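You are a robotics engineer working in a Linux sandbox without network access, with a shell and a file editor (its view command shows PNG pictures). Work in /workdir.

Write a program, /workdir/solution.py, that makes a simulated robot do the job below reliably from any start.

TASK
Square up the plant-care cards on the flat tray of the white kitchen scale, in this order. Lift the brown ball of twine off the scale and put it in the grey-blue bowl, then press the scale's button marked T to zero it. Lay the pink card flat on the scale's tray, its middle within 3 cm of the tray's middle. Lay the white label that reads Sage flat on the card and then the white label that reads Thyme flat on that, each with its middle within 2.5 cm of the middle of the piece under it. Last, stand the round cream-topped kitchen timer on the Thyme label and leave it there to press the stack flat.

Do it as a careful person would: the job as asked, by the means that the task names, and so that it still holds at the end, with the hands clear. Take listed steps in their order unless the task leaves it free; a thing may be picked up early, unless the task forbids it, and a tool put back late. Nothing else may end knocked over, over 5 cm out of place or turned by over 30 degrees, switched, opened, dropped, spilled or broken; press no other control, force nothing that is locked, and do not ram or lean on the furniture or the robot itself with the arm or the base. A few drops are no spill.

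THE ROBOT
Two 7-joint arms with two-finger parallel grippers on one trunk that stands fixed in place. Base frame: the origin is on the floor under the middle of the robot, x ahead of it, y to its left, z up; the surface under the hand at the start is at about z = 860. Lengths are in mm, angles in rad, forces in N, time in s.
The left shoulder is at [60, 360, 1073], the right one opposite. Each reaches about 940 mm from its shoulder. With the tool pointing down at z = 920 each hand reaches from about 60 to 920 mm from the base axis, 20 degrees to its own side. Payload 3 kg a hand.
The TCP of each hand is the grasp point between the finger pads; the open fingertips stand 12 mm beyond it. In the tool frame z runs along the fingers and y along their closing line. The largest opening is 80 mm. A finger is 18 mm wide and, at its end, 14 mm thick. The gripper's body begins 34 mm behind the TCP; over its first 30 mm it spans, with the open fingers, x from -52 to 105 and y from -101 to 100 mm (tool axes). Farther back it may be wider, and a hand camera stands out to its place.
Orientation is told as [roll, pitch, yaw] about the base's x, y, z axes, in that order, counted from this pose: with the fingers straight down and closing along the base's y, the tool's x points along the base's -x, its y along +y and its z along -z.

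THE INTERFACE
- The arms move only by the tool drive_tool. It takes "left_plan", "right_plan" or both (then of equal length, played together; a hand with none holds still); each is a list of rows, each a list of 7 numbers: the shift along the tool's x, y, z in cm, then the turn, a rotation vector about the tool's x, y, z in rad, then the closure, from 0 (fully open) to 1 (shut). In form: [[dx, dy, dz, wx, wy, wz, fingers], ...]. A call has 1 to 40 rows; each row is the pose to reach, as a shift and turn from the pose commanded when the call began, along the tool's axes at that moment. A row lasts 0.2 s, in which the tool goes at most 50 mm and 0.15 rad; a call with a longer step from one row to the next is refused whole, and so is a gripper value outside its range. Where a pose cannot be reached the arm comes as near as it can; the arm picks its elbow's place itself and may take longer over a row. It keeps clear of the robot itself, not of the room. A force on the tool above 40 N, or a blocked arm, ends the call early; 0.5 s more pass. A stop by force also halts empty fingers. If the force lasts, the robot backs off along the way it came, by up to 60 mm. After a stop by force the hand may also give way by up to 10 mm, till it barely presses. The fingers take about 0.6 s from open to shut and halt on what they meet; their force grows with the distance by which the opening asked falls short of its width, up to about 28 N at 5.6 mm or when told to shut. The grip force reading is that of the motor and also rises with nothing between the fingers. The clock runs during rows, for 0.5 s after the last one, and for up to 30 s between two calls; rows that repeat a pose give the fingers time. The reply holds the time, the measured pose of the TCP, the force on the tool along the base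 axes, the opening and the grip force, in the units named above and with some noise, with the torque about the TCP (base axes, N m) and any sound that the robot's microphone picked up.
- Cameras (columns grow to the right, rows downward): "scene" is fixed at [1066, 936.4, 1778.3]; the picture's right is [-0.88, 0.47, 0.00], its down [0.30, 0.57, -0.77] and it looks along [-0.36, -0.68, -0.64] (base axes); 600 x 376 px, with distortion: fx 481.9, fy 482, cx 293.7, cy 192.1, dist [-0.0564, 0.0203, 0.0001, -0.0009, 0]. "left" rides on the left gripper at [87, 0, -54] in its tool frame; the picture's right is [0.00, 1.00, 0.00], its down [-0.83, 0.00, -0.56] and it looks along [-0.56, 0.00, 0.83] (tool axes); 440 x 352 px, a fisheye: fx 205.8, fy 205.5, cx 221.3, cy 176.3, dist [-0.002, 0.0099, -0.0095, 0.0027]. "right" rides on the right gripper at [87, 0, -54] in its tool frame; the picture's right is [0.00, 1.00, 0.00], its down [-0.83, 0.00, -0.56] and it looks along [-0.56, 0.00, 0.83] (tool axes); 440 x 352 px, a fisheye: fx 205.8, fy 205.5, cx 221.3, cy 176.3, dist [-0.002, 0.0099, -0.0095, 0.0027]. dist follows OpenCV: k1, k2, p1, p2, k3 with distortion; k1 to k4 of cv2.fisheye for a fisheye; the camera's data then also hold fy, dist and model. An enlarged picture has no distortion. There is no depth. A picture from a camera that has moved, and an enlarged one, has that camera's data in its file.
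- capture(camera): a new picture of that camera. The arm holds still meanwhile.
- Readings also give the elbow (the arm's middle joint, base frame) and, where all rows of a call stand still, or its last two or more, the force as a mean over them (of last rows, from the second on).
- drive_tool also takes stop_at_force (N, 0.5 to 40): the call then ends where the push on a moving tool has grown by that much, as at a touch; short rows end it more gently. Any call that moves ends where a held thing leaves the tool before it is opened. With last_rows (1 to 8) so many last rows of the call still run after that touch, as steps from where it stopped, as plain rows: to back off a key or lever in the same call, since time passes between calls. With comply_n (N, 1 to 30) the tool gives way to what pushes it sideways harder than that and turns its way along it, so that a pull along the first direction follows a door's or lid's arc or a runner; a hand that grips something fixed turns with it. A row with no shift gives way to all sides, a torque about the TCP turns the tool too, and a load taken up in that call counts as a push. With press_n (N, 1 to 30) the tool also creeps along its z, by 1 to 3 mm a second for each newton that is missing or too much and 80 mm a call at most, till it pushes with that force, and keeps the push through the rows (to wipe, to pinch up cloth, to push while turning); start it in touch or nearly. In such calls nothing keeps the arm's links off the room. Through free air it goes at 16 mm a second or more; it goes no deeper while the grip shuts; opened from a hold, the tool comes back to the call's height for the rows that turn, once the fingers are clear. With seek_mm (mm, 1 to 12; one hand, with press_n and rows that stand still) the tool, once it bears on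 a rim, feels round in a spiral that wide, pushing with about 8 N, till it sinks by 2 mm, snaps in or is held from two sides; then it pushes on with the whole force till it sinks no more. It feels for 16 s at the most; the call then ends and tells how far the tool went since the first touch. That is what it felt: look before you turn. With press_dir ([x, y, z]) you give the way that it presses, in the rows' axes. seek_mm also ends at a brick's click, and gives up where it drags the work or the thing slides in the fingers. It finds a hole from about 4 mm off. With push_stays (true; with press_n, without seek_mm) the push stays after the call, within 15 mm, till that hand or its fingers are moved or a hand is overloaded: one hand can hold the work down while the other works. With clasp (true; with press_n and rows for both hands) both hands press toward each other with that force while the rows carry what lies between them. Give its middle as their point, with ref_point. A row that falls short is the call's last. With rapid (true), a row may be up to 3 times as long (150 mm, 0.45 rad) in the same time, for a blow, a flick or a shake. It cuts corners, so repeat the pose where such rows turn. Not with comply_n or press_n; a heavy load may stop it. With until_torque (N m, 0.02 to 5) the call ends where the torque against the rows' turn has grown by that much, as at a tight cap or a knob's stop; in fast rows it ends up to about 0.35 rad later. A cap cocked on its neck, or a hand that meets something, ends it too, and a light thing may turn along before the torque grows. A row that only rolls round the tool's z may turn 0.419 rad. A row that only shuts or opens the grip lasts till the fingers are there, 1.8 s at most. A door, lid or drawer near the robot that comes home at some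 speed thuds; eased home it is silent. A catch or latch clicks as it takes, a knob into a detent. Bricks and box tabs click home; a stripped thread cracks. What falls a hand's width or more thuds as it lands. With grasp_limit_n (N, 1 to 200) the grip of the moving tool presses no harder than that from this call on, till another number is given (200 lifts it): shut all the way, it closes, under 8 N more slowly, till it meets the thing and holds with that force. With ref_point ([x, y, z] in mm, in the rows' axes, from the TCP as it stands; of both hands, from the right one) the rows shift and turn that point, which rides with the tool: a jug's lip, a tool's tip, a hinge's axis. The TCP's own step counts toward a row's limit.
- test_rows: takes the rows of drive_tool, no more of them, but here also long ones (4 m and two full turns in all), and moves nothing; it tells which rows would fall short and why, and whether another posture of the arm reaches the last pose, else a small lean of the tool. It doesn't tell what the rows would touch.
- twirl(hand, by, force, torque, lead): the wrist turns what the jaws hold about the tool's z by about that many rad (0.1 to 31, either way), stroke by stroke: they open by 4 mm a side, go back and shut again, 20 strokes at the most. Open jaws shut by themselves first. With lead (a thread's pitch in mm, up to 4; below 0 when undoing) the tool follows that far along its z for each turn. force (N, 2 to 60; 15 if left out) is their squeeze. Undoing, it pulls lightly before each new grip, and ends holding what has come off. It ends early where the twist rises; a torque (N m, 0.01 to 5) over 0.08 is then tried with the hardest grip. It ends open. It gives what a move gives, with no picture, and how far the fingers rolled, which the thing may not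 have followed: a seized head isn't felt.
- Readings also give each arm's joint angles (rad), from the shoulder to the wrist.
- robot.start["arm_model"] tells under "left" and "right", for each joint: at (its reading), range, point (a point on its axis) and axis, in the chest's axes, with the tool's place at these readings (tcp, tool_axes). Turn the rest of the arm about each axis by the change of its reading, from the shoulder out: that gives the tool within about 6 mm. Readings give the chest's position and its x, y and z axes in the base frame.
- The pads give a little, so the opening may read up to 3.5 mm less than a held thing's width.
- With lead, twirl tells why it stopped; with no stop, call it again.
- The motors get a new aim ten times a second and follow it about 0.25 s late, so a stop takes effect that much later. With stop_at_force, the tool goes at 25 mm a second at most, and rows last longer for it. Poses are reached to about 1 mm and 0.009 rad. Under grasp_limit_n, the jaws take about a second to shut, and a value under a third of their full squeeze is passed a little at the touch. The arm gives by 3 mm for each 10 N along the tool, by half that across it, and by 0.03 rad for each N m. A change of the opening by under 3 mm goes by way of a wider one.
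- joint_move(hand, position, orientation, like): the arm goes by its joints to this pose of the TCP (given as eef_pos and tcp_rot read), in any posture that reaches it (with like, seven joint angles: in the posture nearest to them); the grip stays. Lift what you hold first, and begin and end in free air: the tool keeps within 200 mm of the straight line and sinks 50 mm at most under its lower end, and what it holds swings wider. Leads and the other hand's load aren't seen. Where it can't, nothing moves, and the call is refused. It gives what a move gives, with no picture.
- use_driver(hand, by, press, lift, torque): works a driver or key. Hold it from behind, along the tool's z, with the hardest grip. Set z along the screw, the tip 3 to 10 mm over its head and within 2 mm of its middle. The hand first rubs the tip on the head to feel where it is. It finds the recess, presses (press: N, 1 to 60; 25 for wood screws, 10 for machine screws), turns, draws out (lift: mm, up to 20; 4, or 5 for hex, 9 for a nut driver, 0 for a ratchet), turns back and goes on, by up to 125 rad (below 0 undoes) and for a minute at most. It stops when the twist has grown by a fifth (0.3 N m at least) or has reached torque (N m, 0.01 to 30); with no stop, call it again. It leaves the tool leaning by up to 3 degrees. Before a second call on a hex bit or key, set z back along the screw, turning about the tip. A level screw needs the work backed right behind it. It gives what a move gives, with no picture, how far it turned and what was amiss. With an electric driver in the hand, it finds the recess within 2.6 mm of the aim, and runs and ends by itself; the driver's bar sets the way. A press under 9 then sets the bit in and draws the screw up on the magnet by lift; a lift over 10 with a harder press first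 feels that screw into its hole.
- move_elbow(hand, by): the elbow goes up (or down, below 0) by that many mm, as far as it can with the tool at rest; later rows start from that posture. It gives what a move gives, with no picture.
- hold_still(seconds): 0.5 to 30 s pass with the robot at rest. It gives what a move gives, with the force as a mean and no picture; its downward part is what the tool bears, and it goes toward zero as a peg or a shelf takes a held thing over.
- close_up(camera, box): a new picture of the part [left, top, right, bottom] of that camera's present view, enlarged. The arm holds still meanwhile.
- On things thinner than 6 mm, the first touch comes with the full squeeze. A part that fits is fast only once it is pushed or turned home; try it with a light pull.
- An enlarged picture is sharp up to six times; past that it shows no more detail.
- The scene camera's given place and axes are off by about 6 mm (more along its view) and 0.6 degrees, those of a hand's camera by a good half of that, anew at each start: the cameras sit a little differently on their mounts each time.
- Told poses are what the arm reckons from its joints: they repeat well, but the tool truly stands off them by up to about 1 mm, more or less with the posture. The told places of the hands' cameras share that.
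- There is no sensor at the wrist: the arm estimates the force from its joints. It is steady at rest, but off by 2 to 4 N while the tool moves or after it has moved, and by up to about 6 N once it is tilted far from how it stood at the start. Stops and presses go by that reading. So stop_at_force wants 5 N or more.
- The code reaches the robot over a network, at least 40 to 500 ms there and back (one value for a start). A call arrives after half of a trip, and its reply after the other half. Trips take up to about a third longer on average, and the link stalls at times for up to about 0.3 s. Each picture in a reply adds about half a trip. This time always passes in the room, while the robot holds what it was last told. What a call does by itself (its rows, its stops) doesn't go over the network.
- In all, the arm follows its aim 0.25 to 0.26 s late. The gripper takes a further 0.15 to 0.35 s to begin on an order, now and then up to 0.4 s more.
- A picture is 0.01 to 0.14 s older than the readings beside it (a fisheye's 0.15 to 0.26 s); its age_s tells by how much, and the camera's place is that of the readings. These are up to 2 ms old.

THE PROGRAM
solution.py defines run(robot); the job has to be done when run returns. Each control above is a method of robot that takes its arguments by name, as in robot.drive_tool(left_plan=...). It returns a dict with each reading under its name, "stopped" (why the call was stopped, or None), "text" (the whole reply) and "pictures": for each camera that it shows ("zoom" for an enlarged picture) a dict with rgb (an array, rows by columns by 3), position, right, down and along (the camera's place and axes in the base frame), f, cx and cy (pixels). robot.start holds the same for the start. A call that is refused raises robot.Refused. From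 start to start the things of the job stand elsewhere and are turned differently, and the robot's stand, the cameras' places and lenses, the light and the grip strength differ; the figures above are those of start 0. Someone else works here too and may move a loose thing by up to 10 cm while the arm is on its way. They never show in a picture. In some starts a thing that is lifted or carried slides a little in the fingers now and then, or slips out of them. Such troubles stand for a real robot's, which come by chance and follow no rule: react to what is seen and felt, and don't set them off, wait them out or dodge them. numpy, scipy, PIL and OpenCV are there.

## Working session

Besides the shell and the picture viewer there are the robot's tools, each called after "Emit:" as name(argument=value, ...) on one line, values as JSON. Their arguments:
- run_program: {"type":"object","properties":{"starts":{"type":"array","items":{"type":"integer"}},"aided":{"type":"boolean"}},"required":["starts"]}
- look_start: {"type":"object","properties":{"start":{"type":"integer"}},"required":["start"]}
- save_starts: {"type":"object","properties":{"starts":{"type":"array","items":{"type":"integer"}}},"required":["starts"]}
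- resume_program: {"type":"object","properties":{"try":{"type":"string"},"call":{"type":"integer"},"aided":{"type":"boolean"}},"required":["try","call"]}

Start 0 reads:
t: 0.0
left_eef_pos: [499.2, 223.7, 1160.5]
left_tcp_rot: [0.0, 0.0, 0.0]
left_wrist_force: [0.0, 0.0, 0.0]
left_ft_torque: [0.0, 0.0, 0.0]
left_finger_gap: 79.9
left_finger_force: 0.1
left_joint angles: [0.124, -0.319, 0.155, 2.178, 0.051, 1.281, 0.257]
left_elbow: [37.1, 350.0, 1399.1]
right_eef_pos: [606.9, -203.6, 1146.3]
right_tcp_rot: [0.0, 0.0, 0.0]
right_wrist_force: [0.0, 0.0, 0.0]
right_ft_torque: [0.0, 0.0, 0.0]
right_finger_gap: 79.9
right_finger_force: 0.1
right_joint angles: [0.195, 0.023, 0.084, 1.845, -0.002, 1.272, 0.281]
right_elbow: [145.8, -335.9, 1387.0]
chest position: [0.0, -0.1, 1072.8]
chest axes: [[1.0, -0.0002, 0.0], [0.0002, 1.0, 0.0], [0.0, 0.0, 1.0]]
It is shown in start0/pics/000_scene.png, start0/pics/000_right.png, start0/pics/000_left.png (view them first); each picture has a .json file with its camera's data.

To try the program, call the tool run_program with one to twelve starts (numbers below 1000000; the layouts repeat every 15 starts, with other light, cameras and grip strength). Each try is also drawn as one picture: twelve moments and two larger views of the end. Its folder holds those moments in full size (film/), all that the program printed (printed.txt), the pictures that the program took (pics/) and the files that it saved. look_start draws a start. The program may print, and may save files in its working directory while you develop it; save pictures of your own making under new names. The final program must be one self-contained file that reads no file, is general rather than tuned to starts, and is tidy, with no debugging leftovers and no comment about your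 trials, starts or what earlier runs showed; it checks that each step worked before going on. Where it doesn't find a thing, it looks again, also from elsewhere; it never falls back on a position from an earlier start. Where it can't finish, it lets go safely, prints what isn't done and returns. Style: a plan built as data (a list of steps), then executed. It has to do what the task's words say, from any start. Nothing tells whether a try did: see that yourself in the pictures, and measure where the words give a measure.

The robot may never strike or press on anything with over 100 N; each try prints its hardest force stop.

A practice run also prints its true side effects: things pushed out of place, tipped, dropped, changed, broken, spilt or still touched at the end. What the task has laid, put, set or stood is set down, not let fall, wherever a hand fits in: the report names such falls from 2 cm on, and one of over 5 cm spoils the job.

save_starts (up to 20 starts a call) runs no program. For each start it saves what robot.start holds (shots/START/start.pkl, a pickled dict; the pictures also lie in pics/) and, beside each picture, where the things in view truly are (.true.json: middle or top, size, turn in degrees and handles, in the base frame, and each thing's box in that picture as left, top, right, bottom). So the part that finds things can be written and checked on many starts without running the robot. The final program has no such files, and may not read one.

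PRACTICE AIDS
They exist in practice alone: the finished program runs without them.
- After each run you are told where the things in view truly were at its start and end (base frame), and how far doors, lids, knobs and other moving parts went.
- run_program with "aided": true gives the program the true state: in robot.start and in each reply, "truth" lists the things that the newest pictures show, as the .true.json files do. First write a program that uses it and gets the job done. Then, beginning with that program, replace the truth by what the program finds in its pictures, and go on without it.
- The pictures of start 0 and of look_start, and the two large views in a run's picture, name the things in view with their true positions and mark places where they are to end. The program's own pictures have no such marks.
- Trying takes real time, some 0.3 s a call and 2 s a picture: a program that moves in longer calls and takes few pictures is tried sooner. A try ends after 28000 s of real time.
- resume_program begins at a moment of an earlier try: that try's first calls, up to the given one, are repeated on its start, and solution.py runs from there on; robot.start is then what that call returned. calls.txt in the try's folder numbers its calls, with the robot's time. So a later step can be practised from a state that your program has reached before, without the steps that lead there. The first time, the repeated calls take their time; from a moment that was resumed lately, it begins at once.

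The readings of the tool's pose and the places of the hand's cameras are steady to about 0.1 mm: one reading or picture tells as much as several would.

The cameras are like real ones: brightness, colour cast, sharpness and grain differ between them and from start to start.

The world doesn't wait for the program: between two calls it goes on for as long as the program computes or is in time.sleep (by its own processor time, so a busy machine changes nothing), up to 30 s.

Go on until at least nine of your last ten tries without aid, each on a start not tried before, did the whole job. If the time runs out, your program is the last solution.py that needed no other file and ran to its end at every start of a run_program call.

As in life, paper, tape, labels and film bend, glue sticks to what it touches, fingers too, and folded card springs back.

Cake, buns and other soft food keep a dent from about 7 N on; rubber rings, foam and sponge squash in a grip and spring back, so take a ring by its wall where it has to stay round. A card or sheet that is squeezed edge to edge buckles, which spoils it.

```bash
cd /workdir; ls -laR . | head -50; cat start0/pics/*.json; nproc; free -g; python3 -c "import cv2, scipy, numpy; print(cv2.__version__, scipy.__version__, numpy.__version__)"; pip list 2>/dev/null
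```

```text
.:
total 16
drwxr-xr-x  4 agent agent 4096 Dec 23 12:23 .
drwxr-xr-x 22 root  root  4096 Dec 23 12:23 ..
drwxr-xr-x  2 agent agent 4096 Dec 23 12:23 pics
drwxr-xr-x  3 agent agent 4096 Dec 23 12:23 start0

./pics:
total 8
drwxr-xr-x 2 agent agent 4096 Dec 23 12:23 .
drwxr-xr-x 4 agent agent 4096 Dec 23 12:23 ..

./start0:
total 12
drwxr-xr-x 3 agent agent 4096 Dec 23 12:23 .
drwxr-xr-x 4 agent agent 4096 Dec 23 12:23 ..
drwxr-xr-x 2 agent agent 4096 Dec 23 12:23 pics

./start0/pics:
total 852
drwxr-xr-x 2 agent agent   4096 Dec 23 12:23 .
drwxr-xr-x 3 agent agent   4096 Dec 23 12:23 ..
-rw-r--r-- 1 agent agent    270 Jan  1  1970 000_left.json
-rw-r--r-- 1 agent agent 234715 Jan  1  1970 000_left.png
-rw-r--r-- 1 agent agent    270 Jan  1  1970 000_right.json
-rw-r--r-- 1 agent agent 244646 Jan  1  1970 000_right.png
-rw-r--r-- 1 agent agent    276 Jan  1  1970 000_scene.json
-rw-r--r-- 1 agent agent 368557 Jan  1  1970 000_scene.png
{"position": [412.2, 223.7, 1215.4], "right": [0.0012, 1.0, 0.0001], "down": [0.8268, -0.0011, 0.5625], "along": [0.5625, -0.0006, -0.8268], "f": 205.8, "cx": 221.3, "cy": 176.3, "fy": 205.5, "dist": [-0.002, 0.0099, -0.0095, 0.0027], "model": "fisheye", "age_s": 0.168}{"position": [520.2, -202.9, 1199.6], "right": [0.0006, 1.0, -0.0006], "down": [0.827, -0.0001, 0.5622], "along": [0.5622, -0.0008, -0.827], "f": 205.8, "cx": 221.3, "cy": 176.3, "fy": 205.5, "dist": [-0.002, 0.0099, -0.0095, 0.0027], "model": "fisheye", "age_s": 0.199}{"position": [1066.0, 936.4, 1778.3], "right": [-0.8836, 0.4682, 0.0], "down": [0.3013, 0.5686, -0.7654], "along": [-0.3584, -0.6763, -0.6435], "f": 481.9, "cx": 293.7, "cy": 192.1, "fy": 482.0, "dist": [-0.0564, 0.0203, 0.0001, -0.0009, 0], "model": "radial", "age_s": 0.119}2
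               total        used        free      shared  buff/cache   available
Mem:               3           0           3           0           0           3
Swap:              0           0           0
4.12.0 1.16.1 2.3.5
```

View /workdir/start0/pics/000_scene.png

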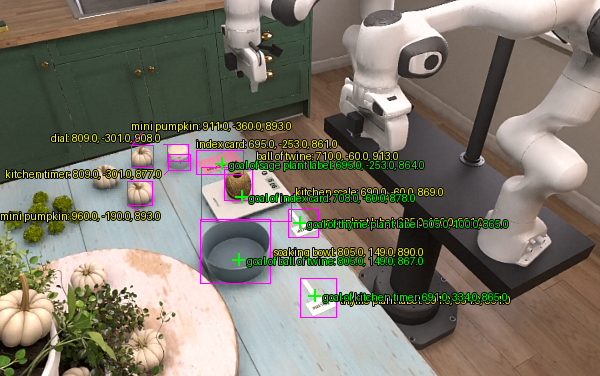

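View /workdir/start0/pics/000_right.png

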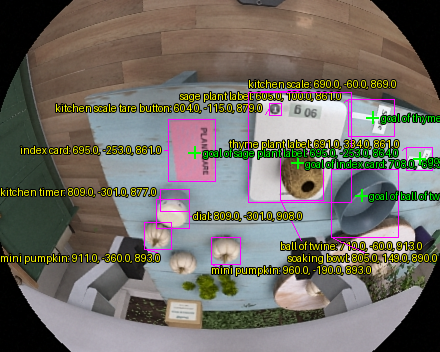

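View /workdir/start0/pics/000_left.png

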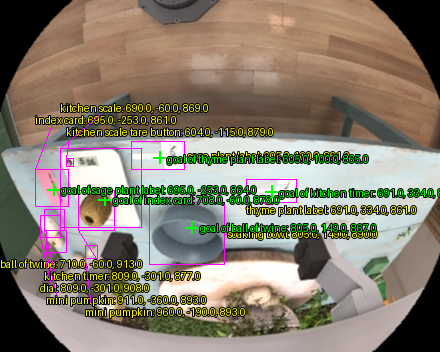

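Emit:
save_starts(starts=[0,1,2,3,4,5,6,7,8,9,10,11,12,13,14])

```text
shots/0: start.pkl, pics/000_scene.true.json, pics/000_right.true.json, pics/000_left.true.json
shots/1: start.pkl, pics/000_scene.true.json, pics/000_right.true.json, pics/000_left.true.json
shots/2: start.pkl, pics/000_scene.true.json, pics/000_right.true.json, pics/000_left.true.json
shots/3: start.pkl, pics/000_scene.true.json, pics/000_right.true.json, pics/000_left.true.json
shots/4: start.pkl, pics/000_scene.true.json, pics/000_right.true.json, pics/000_left.true.json
shots/5: start.pkl, pics/000_scene.true.json, pics/000_right.true.json, pics/000_left.true.json
shots/6: start.pkl, pics/000_scene.true.json, pics/000_right.true.json, pics/000_left.true.json
shots/7: start.pkl, pics/000_scene.true.json, pics/000_right.true.json, pics/000_left.true.json
shots/8: start.pkl, pics/000_scene.true.json, pics/000_right.true.json, pics/000_left.true.json
shots/9: start.pkl, pics/000_scene.true.json, pics/000_right.true.json, pics/000_left.true.json
shots/10: start.pkl, pics/000_scene.true.json, pics/000_right.true.json, pics/000_left.true.json
shots/11: start.pkl, pics/000_scene.true.json, pics/000_right.true.json, pics/000_left.true.json
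shots/12: start.pkl, pics/000_scene.true.json, pics/000_right.true.json, pics/000_left.true.json
shots/13: start.pkl, pics/000_scene.true.json, pics/000_right.true.json, pics/000_left.true.json
shots/14: start.pkl, pics/000_scene.true.json, pics/000_right.true.json, pics/000_left.true.json
```

```bash
cd /workdir; ls -R shots/0; cat shots/0/pics/000_scene.true.json; echo; cat shots/0/pics/000_right.true.json; python3 -c "
import pickle
s=pickle.load(open('shots/0/start.pkl','rb'))
for k,v in s.items():
    if k=='pictures':
        for c,p in v.items(): print(c,{a:(b if a!='rgb' else b.shape) for a,b in p.items()})
    else: print(k,':',v)
"
```

```text
shots/0:
pics
start.pkl

shots/0/pics:
000_left.json
000_left.png
000_left.true.json
000_right.json
000_right.png
000_right.true.json
000_scene.json
000_scene.png
000_scene.true.json
{"time_s": 0.0, "things": [{"name": "ball of twine", "centre": [710.0, -60.0, 913.0], "size": [74.0, 74.0, 71.0], "yaw": -90.0, "tilt": 0, "foot_top_z": [878.0, 949.0], "box": [224, 169, 252, 200]}, {"name": "soaking bowl", "centre": [805.0, 149.0, 890.0], "size": [170.0, 166.0, 61.0], "yaw": -165.0, "tilt": 0, "foot_top_z": [860.0, 921.0], "box": [200, 219, 270, 283]}, {"name": "kitchen scale tare button", "centre": [604.0, -115.0, 879.0], "handles": [[604.0, -115.0, 881.0]], "moves": "slides", "axis": [0.0, 0.0, -1.0], "now": -0.0, "shut_open": [0.0, 2.0]}, {"name": "index card", "centre": [695.0, -253.0, 861.0], "size": [127.0, 76.0, 1.0], "yaw": 0.0, "tilt": 0, "foot_top_z": [860.0, 861.0], "box": [196, 150, 243, 174]}, {"name": "kitchen scale pan", "top": [708.0, -60.0, 878.0], "size": [146.0, 140.0], "yaw": -90.0}, {"name": "sage plant label", "centre": [605.0, 100.0, 861.0], "size": [62.0, 105.0, 2.0], "yaw": 0.0, "tilt": 0, "foot_top_z":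 [860.0, 862.0], "box": [288, 209, 318, 237]}, {"name": "thyme plant label", "centre": [691.0, 334.0, 861.0], "size": [62.0, 105.0, 2.0], "yaw": 0.0, "tilt": 0, "foot_top_z": [860.0, 862.0], "box": [300, 278, 336, 317]}, {"name": "kitchen timer", "centre": [809.0, -301.0, 877.0], "size": [62.0, 62.0, 34.0], "yaw": 170.0, "tilt": 0, "foot_top_z": [860.0, 894.0], "box": [168, 154, 190, 170]}, {"name": "kitchen scale", "centre": [690.0, -60.0, 869.0], "size": [170.0, 220.0, 18.0], "yaw": -90.0, "tilt": 0, "foot_top_z": [860.0, 878.0], "box": [201, 167, 291, 221]}, {"name": "dial", "centre": [809.0, -301.0, 908.0], "moves": "turns", "axis": [0.0, 0.0, -1.0], "pivot": [809.0, -301.0, 899.0], "now": 0.0, "shut_open": [0.0, 355.0], "box": [167, 144, 188, 161]}, {"name": "mini pumpkin", "centre": [911.0, -360.0, 893.0], "size": [68.0, 64.0, 65.0], "yaw": -166.0, "tilt": 0, "foot_top_z": [860.0, 925.0], "box": [131, 145, 153, 167]}, {"name": "mini pumpkin", "centre": [960.0, -190.0, 893.0], "size": [69.0, 74.0, 66.0], "yaw": -27.0, "tilt": 0, "foot_top_z": [860.0, 926.0], "box": [127, 181, 152, 205]}]}
{"time_s": 0.0, "things": [{"name": "ball of twine", "centre": [710.0, -60.0, 913.0], "size": [74.0, 74.0, 71.0], "yaw": -90.0, "tilt": 0, "foot_top_z": [878.0, 949.0], "box": [280, 151, 323, 200]}, {"name": "soaking bowl", "centre": [805.0, 149.0, 890.0], "size": [170.0, 166.0, 61.0], "yaw": -165.0, "tilt": 0, "foot_top_z": [860.0, 921.0], "box": [331, 169, 398, 237]}, {"name": "kitchen scale tare button", "centre": [604.0, -115.0, 879.0], "handles": [[604.0, -115.0, 881.0]], "moves": "slides", "axis": [0.0, 0.0, -1.0], "now": -0.0, "shut_open": [0.0, 2.0], "box": [269, 103, 281, 115]}, {"name": "index card", "centre": [695.0, -253.0, 861.0], "size": [127.0, 76.0, 1.0], "yaw": 0.0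, "tilt": 0, "foot_top_z": [860.0, 861.0], "box": [168, 119, 215, 181]}, {"name": "kitchen scale pan", "top": [708.0, -60.0, 878.0], "size": [146.0, 140.0], "yaw": -90.0}, {"name": "sage plant label", "centre": [605.0, 100.0, 861.0], "size": [62.0, 105.0, 2.0], "yaw": 0.0, "tilt": 0, "foot_top_z": [860.0, 862.0], "box": [348, 99, 394, 136]}, {"name": "thyme plant label", "centre": [691.0, 334.0, 861.0], "size": [62.0, 105.0, 2.0], "yaw": 0.0, "tilt": 0, "foot_top_z": [860.0, 862.0], "box": [406, 147, 432, 170]}, {"name": "kitchen timer", "centre": [809.0, -301.0, 877.0], "size": [62.0, 62.0, 34.0], "yaw": 170.0, "tilt": 0, "foot_top_z": [860.0, 894.0], "box": [160, 189, 189, 211]}, {"name": "kitchen scale", "centre": [690.0, -60.0, 869.0], "size": [170.0, 220.0, 18.0], "yaw": -90.0, "tilt": 0, "foot_top_z": [860.0, 878.0], "box": [248, 92, 351, 202]}, {"name": "dial", "centre": [809.0, -301.0, 908.0], "moves": "turns", "axis": [0.0, 0.0, -1.0], "pivot": [809.0, -301.0, 899.0], "now": 0.0, "shut_open": [0.0, 355.0], "box": [156, 199, 189, 228]}, {"name": "mini pumpkin", "centre": [911.0, -360.0, 893.0], "size": [68.0, 64.0, 65.0], "yaw": -166.0, "tilt": 0, "foot_top_z": [860.0, 925.0], "box": [144, 222, 171, 249]}, {"name": "mini pumpkin", "centre": [960.0, -190.0, 893.0], "size": [69.0, 74.0, 66.0], "yaw": -27.0, "tilt": 0, "foot_top_z": [860.0, 926.0], "box": [211, 237, 240, 264]}]}stopped : None
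text : t: 0.0
left_eef_pos: [499.2, 223.7, 1160.5]
left_tcp_rot: [0.0, 0.0, 0.0]
left_wrist_force: [0.0, 0.0, 0.0]
left_ft_torque: [0.0, 0.0, 0.0]
left_finger_gap: 79.9
left_finger_force: 0.1
left_joint angles: [0.124, -0.319, 0.155, 2.178, 0.051, 1.281, 0.257]
left_elbow: [37.1, 350.0, 1399.1]
right_eef_pos: [606.9, -203.6, 1146.3]
right_tcp_rot: [0.0, 0.0, 0.0]
right_wrist_force: [0.0, 0.0, 0.0]
right_ft_torque: [0.0, 0.0, 0.0]
right_finger_gap: 79.9
right_finger_force: 0.1
right_joint angles: [0.195, 0.023, 0.084, 1.845, -0.002, 1.272, 0.281]
right_elbow: [145.8, -335.9, 1387.0]
chest position: [0.0, -0.1, 1072.8]
chest axes: [[1.0, -0.0002, 0.0], [0.0002, 1.0, 0.0], [0.0, 0.0, 1.0]]
t : 0.0
left_eef_pos : [499.2, 223.7, 1160.5]
left_tcp_rot : [0.0, 0.0, 0.0]
left_wrist_force : [0.0, 0.0, 0.0]
left_ft_torque : [0.0, 0.0, 0.0]
left_finger_gap : 79.9
left_finger_force : 0.1
left_joint angles : [0.124, -0.319, 0.155, 2.178, 0.051, 1.281, 0.257]
left_elbow : [37.1, 350.0, 1399.1]
right_eef_pos : [606.9, -203.6, 1146.3]
right_tcp_rot : [0.0, 0.0, 0.0]
right_wrist_force : [0.0, 0.0, 0.0]
right_ft_torque : [0.0, 0.0, 0.0]
right_finger_gap : 79.9
right_finger_force : 0.1
right_joint angles : [0.195, 0.023, 0.084, 1.845, -0.002, 1.272, 0.281]
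right_elbow : [145.8, -335.9, 1387.0]
chest position : [0.0, -0.1, 1072.8]
chest axes : [[1.0, -0.0002, 0.0], [0.0002, 1.0, 0.0], [0.0, 0.0, 1.0]]
scene {'position': array([1066. ,  936.4, 1778.3]), 'right': array([-0.8836,  0.4682,  0.    ]), 'down': array([ 0.3013,  0.5686, -0.7654]), 'along': array([-0.3584, -0.6763, -0.6435]), 'f': 481.9, 'cx': 293.7, 'cy': 192.1, 'fy': 482.0, 'dist': array([-0.0564,  0.0203,  0.0001, -0.0009,  0.    ]), 'model': 'radial', 'age_s': 0.119, 'rgb': (376, 600, 3)}
right {'position': array([ 520.2, -202.9, 1199.6]), 'right': array([ 6.e-04,  1.e+00, -6.e-04]), 'down': array([ 8.270e-01, -1.000e-04,  5.622e-01]), 'along': array([ 5.622e-01, -8.000e-04, -8.270e-01]), 'f': 205.8, 'cx': 221.3, 'cy': 176.3, 'fy': 205.5, 'dist': array([-0.002 ,  0.0099, -0.0095,  0.0027]), 'model': 'fisheye', 'age_s': 0.199, 'rgb': (352, 440, 3)}
left {'position': array([ 412.2,  223.7, 1215.4]), 'right': array([1.2e-03, 1.0e+00, 1.0e-04]), 'down': array([ 0.8268, -0.0011,  0.5625]), 'along': array([ 5.625e-01, -6.000e-04, -8.268e-01]), 'f': 205.8, 'cx': 221.3, 'cy': 176.3, 'fy': 205.5, 'dist': array([-0.002 ,  0.0099, -0.0095,  0.0027]), 'model': 'fisheye', 'age_s': 0.168, 'rgb': (352, 440, 3)}
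arm_model : {'left': {'at': [0.12392, -0.32027, 0.15586, 2.178, 0.05079, 1.28072, 0.25691], 'range': [[-2.86234, 2.86234], [-1.72788, 1.72788], [-2.86234, 2.86234], [0.10472, 3.03687], [-2.86234, 2.86234], [-0.57596, 3.12414], [-3.64774, 2.07694]], 'point': [[60.0, 360.0, 0.0], [60.0, 360.0, 0.0], [-38.7, 372.3, 299.9], [36.5, 350.0, 325.6], [414.0, 246.3, 294.7], [414.0, 246.3, 294.7], [499.1, 223.9, 187.6]], 'axis': [[0.0, 0.0, -1.0], [0.1237, 0.9923, 0.0], [0.3124, -0.0389, -0.9492], [0.2684, 0.9621, 0.0489], [-0.9266, 0.244, 0.2862], [0.2547, 0.967, 0.0002], [0.0001, -0.0002, 1.0]], 'slides': [False, False, False, False, False, False, False], 'tcp': [499.1, 223.9, 87.6], 'tool_axes': [[-1.0, 0.0005, 0.0001], [0.0005, 1.0, 0.0002], [-0.0001, 0.0002, -1.0]]}, 'right': {'at': [0.19635, 0.02321, 0.08343, 1.84551, -0.00244, 1.27304, 0.28047], 'range': [[-2.86234, 2.86234], [-1.72788, 1.72788], [-2.86234, 2.86234], [0.10472, 3.03687], [-2.86234, 2.86234], [-0.57596, 3.12414], [-3.64774, 2.07694]], 'point': [[60.0, -360.0, 0.0], [60.0, -360.0, 0.0], [67.2, -358.6, 315.9], [146.4, -335.8, 314.0], [522.5, -227.7, 280.2], [522.5, -227.7, 280.2], [607.1, -203.4, 173.2]], 'axis': [[0.0, 0.0, 1.0], [-0.195, 0.9808, 0.0], [0.0227, 0.0045, 0.9997], [-0.2761, 0.9611, 0.0019], [0.9187, 0.2644, -0.2934], [-0.2767, 0.9609, -0.0004], [0.0, -0.0004, -1.0]], 'slides': [False, False, False, False, False, False, False], 'tcp': [607.1, -203.5, 73.2], 'tool_axes': [[-1.0, 0.0001, 0.0], [0.0001, 1.0, -0.0004], [0.0, -0.0004, -1.0]]}}
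```

```bash
cd /workdir; mkdir -p dev; cat > dev/mont.py <<'E'
import cv2, numpy as np, sys
def mont(files, out, cols=3, scale=1.0):
    ims=[cv2.imread(f) if isinstance(f,str) else f for f in files]
    ims=[cv2.resize(i,None,fx=scale,fy=scale,interpolation=cv2.INTER_CUBIC if scale>1 else cv2.INTER_AREA) for i in ims]
    h=max(i.shape[0] for i in ims); w=max(i.shape[1] for i in ims)
    rows=(len(ims)+cols-1)//cols
    M=np.zeros((rows*h,cols*w,3),np.uint8)
    for k,i in enumerate(ims):
        M[k//cols*h:k//cols*h+i.shape[0],k%cols*w:k%cols*w+i.shape[1]]=i
    cv2.imwrite(out,M)
if __name__=='__main__':
    mont(sys.argv[4:],sys.argv[1],int(sys.argv[2]),float(sys.argv[3]))
E
python3 dev/mont.py dev/m1.png 3 1 shots/{0,1,2,3,4,5,6,7,8}/pics/000_scene.png
python3 dev/mont.py dev/m2.png 3 1 shots/{9,10,11,12,13,14}/pics/000_scene.png
python3 - <<'E'
import json,pickle
for s in range(15):
    T={}
    for c in ['scene','left','right']:
        for i,t in enumerate(json.load(open(f'shots/{s}/pics/000_{c}.true.json'))['things']):
            T[(t['name'],str(t.get('centre',t.get('top'))))]=t
    st=pickle.load(open(f'shots/{s}/start.pkl','rb'))
    print('---',s,st['left_eef_pos'],st['right_eef_pos'],st['chest position'],st['pictures']['scene']['position'])
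    for (n,c),t in sorted(T.items()):
        print('  ',n,c,t.get('size',''),t.get('yaw',''),t.get('foot_top_z',''))
E
```

```text
--- 0 [499.2, 223.7, 1160.5] [606.9, -203.6, 1146.3] [0.0, -0.1, 1072.8] [1066.   936.4 1778.3]
   ball of twine [710.0, -60.0, 913.0] [74.0, 74.0, 71.0] -90.0 [878.0, 949.0]
   dial [809.0, -301.0, 908.0]   
   index card [695.0, -253.0, 861.0] [127.0, 76.0, 1.0] 0.0 [860.0, 861.0]
   kitchen scale [690.0, -60.0, 869.0] [170.0, 220.0, 18.0] -90.0 [860.0, 878.0]
   kitchen scale pan [708.0, -60.0, 878.0] [146.0, 140.0] -90.0 
   kitchen scale tare button [604.0, -115.0, 879.0]   
   kitchen timer [809.0, -301.0, 877.0] [62.0, 62.0, 34.0] 170.0 [860.0, 894.0]
   mini pumpkin [911.0, -360.0, 893.0] [68.0, 64.0, 65.0] -166.0 [860.0, 925.0]
   mini pumpkin [960.0, -190.0, 893.0] [69.0, 74.0, 66.0] -27.0 [860.0, 926.0]
   sage plant label [605.0, 100.0, 861.0] [62.0, 105.0, 2.0] 0.0 [860.0, 862.0]
   soaking bowl [805.0, 149.0, 890.0] [170.0, 166.0, 61.0] -165.0 [860.0, 921.0]
   thyme plant label [691.0, 334.0, 861.0] [62.0, 105.0, 2.0] 0.0 [860.0, 862.0]
--- 1 [495.7, 318.3, 1163.3] [570.7, -153.7, 1133.1] [-0.0, -0.1, 1073.0] [1182.    21.6 1770. ]
   ball of twine [710.0, -10.0, 913.0] [74.0, 74.0, 71.0] -90.0 [878.0, 949.0]
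   dial [808.0, -243.0, 908.0]   
   index card [699.0, -213.0, 861.0] [127.0, 76.0, 1.0] 0.0 [860.0, 861.0]
   kitchen scale [690.0, -10.0, 869.0] [170.0, 220.0, 18.0] -90.0 [860.0, 878.0]
   kitchen scale pan [708.0, -10.0, 878.0] [146.0, 140.0] -90.0 
   kitchen scale tare button [604.0, -65.0, 879.0]   
   kitchen timer [808.0, -243.0, 877.0] [62.0, 62.0, 34.0] -126.0 [860.0, 894.0]
   mini pumpkin [911.0, -310.0, 893.0] [68.0, 64.0, 65.0] -166.0 [860.0, 925.0]
   sage plant label [624.0, 252.0, 861.0] [62.0, 105.0, 2.0] 0.0 [860.0, 862.0]
   soaking bowl [799.0, 206.0, 890.0] [170.0, 166.0, 61.0] 106.0 [860.0, 921.0]
   thyme plant label [679.0, 410.0, 861.0] [62.0, 105.0, 2.0] 0.0 [860.0, 862.0]
--- 2 [583.1, 353.8, 1234.1] [532.8, -169.0, 1163.0] [0.1, -0.1, 1073.0] [ 846.4 -551.9 1620.2]
   ball of twine [710.0, -10.0, 913.0] [74.0, 74.0, 71.0] -90.0 [878.0, 949.0]
   dial [718.0, -145.0, 908.0]   
   index card [615.0, -264.0, 861.0] [127.0, 76.0, 1.0] 0.0 [860.0, 861.0]
   kitchen scale [690.0, -10.0, 869.0] [170.0, 220.0, 18.0] -90.0 [860.0, 878.0]
   kitchen scale pan [708.0, -10.0, 878.0] [146.0, 140.0] -90.0 
   kitchen scale tare button [604.0, -65.0, 879.0]   
   kitchen timer [718.0, -145.0, 877.0] [62.0, 62.0, 34.0] 173.0 [860.0, 894.0]
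   sage plant label [602.0, 251.0, 861.0] [62.0, 105.0, 2.0] 0.0 [860.0, 862.0]
   soaking bowl [787.0, 211.0, 890.0] [170.0, 166.0, 61.0] 67.0 [860.0, 921.0]
   thyme plant label [657.0, 429.0, 861.0] [62.0, 105.0, 2.0] 0.0 [860.0, 862.0]
--- 3 [539.4, 330.7, 1148.1] [499.1, -123.4, 1153.0] [0.1, -0.0, 1072.8] [ 898.2  571.1 1754.9]
   ball of twine [710.0, -60.0, 913.0] [74.0, 74.0, 71.0] -90.0 [878.0, 949.0]
   dial [787.0, -213.0, 908.0]   
   index card [633.0, -314.0, 861.0] [127.0, 76.0, 1.0] 0.0 [860.0, 861.0]
   kitchen scale [690.0, -60.0, 869.0] [170.0, 220.0, 18.0] -90.0 [860.0, 878.0]
   kitchen scale pan [708.0, -60.0, 878.0] [146.0, 140.0] -90.0 
   kitchen scale tare button [604.0, -115.0, 879.0]   
   kitchen timer [787.0, -213.0, 877.0] [62.0, 62.0, 34.0] 92.0 [860.0, 894.0]
   sage plant label [624.0, 109.0, 861.0] [62.0, 105.0, 2.0] 0.0 [860.0, 862.0]
   soaking bowl [799.0, 162.0, 890.0] [170.0, 166.0, 61.0] 169.0 [860.0, 921.0]
   thyme plant label [676.0, 427.0, 861.0] [62.0, 105.0, 2.0] 0.0 [860.0, 862.0]
--- 4 [542.0, 300.8, 1208.8] [486.3, -197.4, 1188.9] [-0.0, 0.0, 1072.9] [1418.1   17.1 1530. ]
   ball of twine [710.0, -110.0, 913.0] [74.0, 74.0, 71.0] -90.0 [878.0, 949.0]
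   dial [758.0, -244.0, 908.0]   
   index card [669.0, -347.0, 861.0] [127.0, 76.0, 1.0] 0.0 [860.0, 861.0]
   kitchen scale [690.0, -110.0, 869.0] [170.0, 220.0, 18.0] -90.0 [860.0, 878.0]
   kitchen scale pan [708.0, -110.0, 878.0] [146.0, 140.0] -90.0 
   kitchen scale tare button [604.0, -165.0, 879.0]   
   kitchen timer [758.0, -244.0, 877.0] [62.0, 62.0, 34.0] 11.0 [860.0, 894.0]
   sage plant label [656.0, 98.0, 861.0] [62.0, 105.0, 2.0] 0.0 [860.0, 862.0]
   soaking bowl [802.0, 122.0, 890.0] [170.0, 166.0, 61.0] 1.0 [860.0, 921.0]
   thyme plant label [631.0, 424.0, 861.0] [62.0, 105.0, 2.0] 0.0 [860.0, 862.0]
--- 5 [492.0, 255.3, 1231.5] [571.1, -180.3, 1155.6] [0.1, -0.0, 1073.2] [1086.1  456.5 1719.7]
   ball of twine [660.0, -60.0, 913.0] [74.0, 74.0, 71.0] -90.0 [878.0, 949.0]
   dial [709.0, -266.0, 908.0]   
   index card [583.0, -267.0, 861.0] [127.0, 76.0, 1.0] 0.0 [860.0, 861.0]
   kitchen scale [640.0, -60.0, 869.0] [170.0, 220.0, 18.0] -90.0 [860.0, 878.0]
   kitchen scale pan [658.0, -60.0, 878.0] [146.0, 140.0] -90.0 
   kitchen scale tare button [554.0, -115.0, 879.0]   
   kitchen timer [709.0, -266.0, 877.0] [62.0, 62.0, 34.0] 146.0 [860.0, 894.0]
   mini pumpkin [861.0, -360.0, 893.0] [68.0, 64.0, 65.0] -166.0 [860.0, 925.0]
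   mini pumpkin [910.0, -190.0, 893.0] [69.0, 74.0, 66.0] -27.0 [860.0, 926.0]
   sage plant label [560.0, 121.0, 861.0] [62.0, 105.0, 2.0] 0.0 [860.0, 862.0]
   soaking bowl [696.0, 177.0, 890.0] [170.0, 166.0, 61.0] 16.0 [860.0, 921.0]
   thyme plant label [642.0, 455.0, 861.0] [62.0, 105.0, 2.0] 0.0 [860.0, 862.0]
--- 6 [431.2, 282.6, 1211.4] [655.4, -170.8, 1196.0] [-0.2, 0.1, 1073.1] [ 861.9  533.5 1764.6]
   ball of twine [660.0, -60.0, 913.0] [74.0, 74.0, 71.0] -90.0 [878.0, 949.0]
   dial [742.0, -310.0, 908.0]   
   index card [617.0, -260.0, 861.0] [127.0, 76.0, 1.0] 0.0 [860.0, 861.0]
   kitchen scale [640.0, -60.0, 869.0] [170.0, 220.0, 18.0] -90.0 [860.0, 878.0]
   kitchen scale pan [658.0, -60.0, 878.0] [146.0, 140.0] -90.0 
   kitchen scale tare button [554.0, -115.0, 879.0]   
   kitchen timer [742.0, -310.0, 877.0] [62.0, 62.0, 34.0] 46.0 [860.0, 894.0]
   mini pumpkin [861.0, -360.0, 893.0] [68.0, 64.0, 65.0] -166.0 [860.0, 925.0]
   mini pumpkin [910.0, -190.0, 893.0] [69.0, 74.0, 66.0] -27.0 [860.0, 926.0]
   sage plant label [565.0, 198.0, 861.0] [62.0, 105.0, 2.0] 0.0 [860.0, 862.0]
   soaking bowl [777.0, 158.0, 890.0] [170.0, 166.0, 61.0] -8.0 [860.0, 921.0]
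   thyme plant label [711.0, 375.0, 861.0] [62.0, 105.0, 2.0] 0.0 [860.0, 862.0]
--- 7 [560.4, 312.8, 1162.2] [470.5, -117.8, 1196.4] [-0.0, 0.1, 1073.0] [ 908.4 -587.6 1606.1]
   ball of twine [710.0, -60.0, 913.0] [74.0, 74.0, 71.0] -90.0 [878.0, 949.0]
   index card [673.0, -292.0, 861.0] [127.0, 76.0, 1.0] 0.0 [860.0, 861.0]
   kitchen scale [690.0, -60.0, 869.0] [170.0, 220.0, 18.0] -90.0 [860.0, 878.0]
   kitchen scale pan [708.0, -60.0, 878.0] [146.0, 140.0] -90.0 
   kitchen scale tare button [604.0, -115.0, 879.0]   
   kitchen timer [802.0, -217.0, 877.0] [62.0, 62.0, 34.0] 34.0 [860.0, 894.0]
   sage plant label [616.0, 239.0, 861.0] [62.0, 105.0, 2.0] 0.0 [860.0, 862.0]
   soaking bowl [764.0, 165.0, 890.0] [170.0, 166.0, 61.0] 148.0 [860.0, 921.0]
   thyme plant label [699.0, 457.0, 861.0] [62.0, 105.0, 2.0] 0.0 [860.0, 862.0]
--- 8 [558.8, 244.0, 1204.1] [675.9, -163.6, 1156.8] [0.1, -0.1, 1073.0] [ 887.7  634.  1771.5]
   ball of twine [760.0, -60.0, 913.0] [74.0, 74.0, 71.0] -90.0 [878.0, 949.0]
   dial [773.0, -210.0, 908.0]   
   index card [739.0, -311.0, 861.0] [127.0, 76.0, 1.0] 0.0 [860.0, 861.0]
   kitchen scale [740.0, -60.0, 869.0] [170.0, 220.0, 18.0] -90.0 [860.0, 878.0]
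   kitchen scale pan [758.0, -60.0, 878.0] [146.0, 140.0] -90.0 
   kitchen scale tare button [654.0, -115.0, 879.0]   
   kitchen timer [773.0, -210.0, 877.0] [62.0, 62.0, 34.0] 39.0 [860.0, 894.0]
   mini pumpkin [1010.0, -190.0, 893.0] [69.0, 74.0, 66.0] -27.0 [860.0, 926.0]
   mini pumpkin [961.0, -360.0, 893.0] [68.0, 64.0, 65.0] -166.0 [860.0, 925.0]
   sage plant label [690.0, 120.0, 861.0] [62.0, 105.0, 2.0] 0.0 [860.0, 862.0]
   soaking bowl [776.0, 278.0, 890.0] [170.0, 166.0, 61.0] -89.0 [860.0, 921.0]
   thyme plant label [757.0, 454.0, 861.0] [62.0, 105.0, 2.0] 0.0 [860.0, 862.0]
--- 9 [501.5, 258.0, 1160.0] [536.6, -205.0, 1154.2] [-0.0, -0.1, 1073.0] [ 979.5  408.  1779. ]
   ball of twine [660.0, -110.0, 913.0] [74.0, 74.0, 71.0] -90.0 [878.0, 949.0]
   dial [741.0, -372.0, 908.0]   
   index card [584.0, -248.0, 861.0] [127.0, 76.0, 1.0] 0.0 [860.0, 861.0]
   kitchen scale [640.0, -110.0, 869.0] [170.0, 220.0, 18.0] -90.0 [860.0, 878.0]
   kitchen scale pan [658.0, -110.0, 878.0] [146.0, 140.0] -90.0 
   kitchen scale tare button [554.0, -165.0, 879.0]   
   kitchen timer [741.0, -372.0, 877.0] [62.0, 62.0, 34.0] -46.0 [860.0, 894.0]
   sage plant label [545.0, 61.0, 861.0] [62.0, 105.0, 2.0] 0.0 [860.0, 862.0]
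   soaking bowl [727.0, 144.0, 890.0] [170.0, 166.0, 61.0] -103.0 [860.0, 921.0]
   thyme plant label [596.0, 347.0, 861.0] [62.0, 105.0, 2.0] 0.0 [860.0, 862.0]
--- 10 [525.7, 290.7, 1209.8] [469.5, -122.4, 1217.9] [-0.1, -0.0, 1073.0] [ 876.3 -688.8 1507.4]
   ball of twine [710.0, -60.0, 913.0] [74.0, 74.0, 71.0] -90.0 [878.0, 949.0]
   index card [653.0, -319.0, 861.0] [127.0, 76.0, 1.0] 0.0 [860.0, 861.0]
   kitchen scale [690.0, -60.0, 869.0] [170.0, 220.0, 18.0] -90.0 [860.0, 878.0]
   kitchen scale pan [708.0, -60.0, 878.0] [146.0, 140.0] -90.0 
   kitchen scale tare button [604.0, -115.0, 879.0]   
   kitchen timer [806.0, -238.0, 877.0] [62.0, 62.0, 34.0] 22.0 [860.0, 894.0]
   sage plant label [622.0, 97.0, 861.0] [62.0, 105.0, 2.0] 0.0 [860.0, 862.0]
   soaking bowl [779.0, 245.0, 890.0] [170.0, 166.0, 61.0] -39.0 [860.0, 921.0]
   thyme plant label [619.0, 372.0, 861.0] [62.0, 105.0, 2.0] 0.0 [860.0, 862.0]
--- 11 [616.7, 269.1, 1174.1] [657.6, -237.4, 1197.1] [-0.1, -0.0, 1073.0] [1120.2 -472.  1538.4]
   ball of twine [710.0, -60.0, 913.0] [74.0, 74.0, 71.0] -90.0 [878.0, 949.0]
   dial [831.0, -219.0, 908.0]   
   index card [700.0, -196.0, 861.0] [127.0, 76.0, 1.0] 0.0 [860.0, 861.0]
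   kitchen scale [690.0, -60.0, 869.0] [170.0, 220.0, 18.0] -90.0 [860.0, 878.0]
   kitchen scale pan [708.0, -60.0, 878.0] [146.0, 140.0] -90.0 
   kitchen scale tare button [604.0, -115.0, 879.0]   
   kitchen timer [831.0, -219.0, 877.0] [62.0, 62.0, 34.0] -29.0 [860.0, 894.0]
   mini pumpkin [911.0, -360.0, 893.0] [68.0, 64.0, 65.0] -166.0 [860.0, 925.0]
   mini pumpkin [960.0, -190.0, 893.0] [69.0, 74.0, 66.0] -27.0 [860.0, 926.0]
   sage plant label [625.0, 102.0, 861.0] [62.0, 105.0, 2.0] 0.0 [860.0, 862.0]
   soaking bowl [818.0, 180.0, 890.0] [170.0, 166.0, 61.0] 165.0 [860.0, 921.0]
   thyme plant label [624.0, 270.0, 861.0] [62.0, 105.0, 2.0] 0.0 [860.0, 862.0]
--- 12 [586.2, 378.1, 1171.5] [595.9, -212.1, 1211.5] [0.1, -0.1, 1073.1] [1252.9   97.  1712.4]
   ball of twine [760.0, -10.0, 913.0] [74.0, 74.0, 71.0] -90.0 [878.0, 949.0]
   dial [872.0, -172.0, 908.0]   
   index card [721.0, -177.0, 861.0] [127.0, 76.0, 1.0] 0.0 [860.0, 861.0]
   kitchen scale [740.0, -10.0, 869.0] [170.0, 220.0, 18.0] -90.0 [860.0, 878.0]
   kitchen scale pan [758.0, -10.0, 878.0] [146.0, 140.0] -90.0 
   kitchen scale tare button [654.0, -65.0, 879.0]   
   kitchen timer [872.0, -172.0, 877.0] [62.0, 62.0, 34.0] 135.0 [860.0, 894.0]
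   sage plant label [699.0, 289.0, 861.0] [62.0, 105.0, 2.0] 0.0 [860.0, 862.0]
   soaking bowl [840.0, 180.0, 890.0] [170.0, 166.0, 61.0] -90.0 [860.0, 921.0]
   thyme plant label [768.0, 379.0, 861.0] [62.0, 105.0, 2.0] 0.0 [860.0, 862.0]
--- 13 [479.5, 199.5, 1213.3] [573.8, -196.8, 1162.0] [0.0, 0.1, 1072.9] [1120.5  407.2 1753.5]
   ball of twine [710.0, -110.0, 913.0] [74.0, 74.0, 71.0] -90.0 [878.0, 949.0]
   dial [767.0, -331.0, 908.0]   
   index card [635.0, -374.0, 861.0] [127.0, 76.0, 1.0] 0.0 [860.0, 861.0]
   kitchen scale [690.0, -110.0, 869.0] [170.0, 220.0, 18.0] -90.0 [860.0, 878.0]
   kitchen scale pan [708.0, -110.0, 878.0] [146.0, 140.0] -90.0 
   kitchen scale tare button [604.0, -165.0, 879.0]   
   kitchen timer [767.0, -331.0, 877.0] [62.0, 62.0, 34.0] -105.0 [860.0, 894.0]
   sage plant label [598.0, 151.0, 861.0] [62.0, 105.0, 2.0] 0.0 [860.0, 862.0]
   soaking bowl [798.0, 192.0, 890.0] [170.0, 166.0, 61.0] -80.0 [860.0, 921.0]
   thyme plant label [622.0, 428.0, 861.0] [62.0, 105.0, 2.0] 0.0 [860.0, 862.0]
--- 14 [606.4, 270.0, 1143.3] [569.2, -247.8, 1155.1] [0.1, 0.1, 1073.0] [1276.  -110.  1611.3]
   ball of twine [660.0, -110.0, 913.0] [74.0, 74.0, 71.0] -90.0 [878.0, 949.0]
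   dial [755.0, -372.0, 908.0]   
   index card [627.0, -342.0, 861.0] [127.0, 76.0, 1.0] 0.0 [860.0, 861.0]
   kitchen scale [640.0, -110.0, 869.0] [170.0, 220.0, 18.0] -90.0 [860.0, 878.0]
   kitchen scale pan [658.0, -110.0, 878.0] [146.0, 140.0] -90.0 
   kitchen scale tare button [554.0, -165.0, 879.0]   
   kitchen timer [755.0, -372.0, 877.0] [62.0, 62.0, 34.0] 126.0 [860.0, 894.0]
   mini pumpkin [861.0, -410.0, 893.0] [68.0, 64.0, 65.0] -166.0 [860.0, 925.0]
   mini pumpkin [910.0, -240.0, 893.0] [69.0, 74.0, 66.0] -27.0 [860.0, 926.0]
   sage plant label [590.0, 70.0, 861.0] [62.0, 105.0, 2.0] 0.0 [860.0, 862.0]
   soaking bowl [745.0, 188.0, 890.0] [170.0, 166.0, 61.0] -119.0 [860.0, 921.0]
   thyme plant label [564.0, 206.0, 861.0] [62.0, 105.0, 2.0] 0.0 [860.0, 862.0]
```

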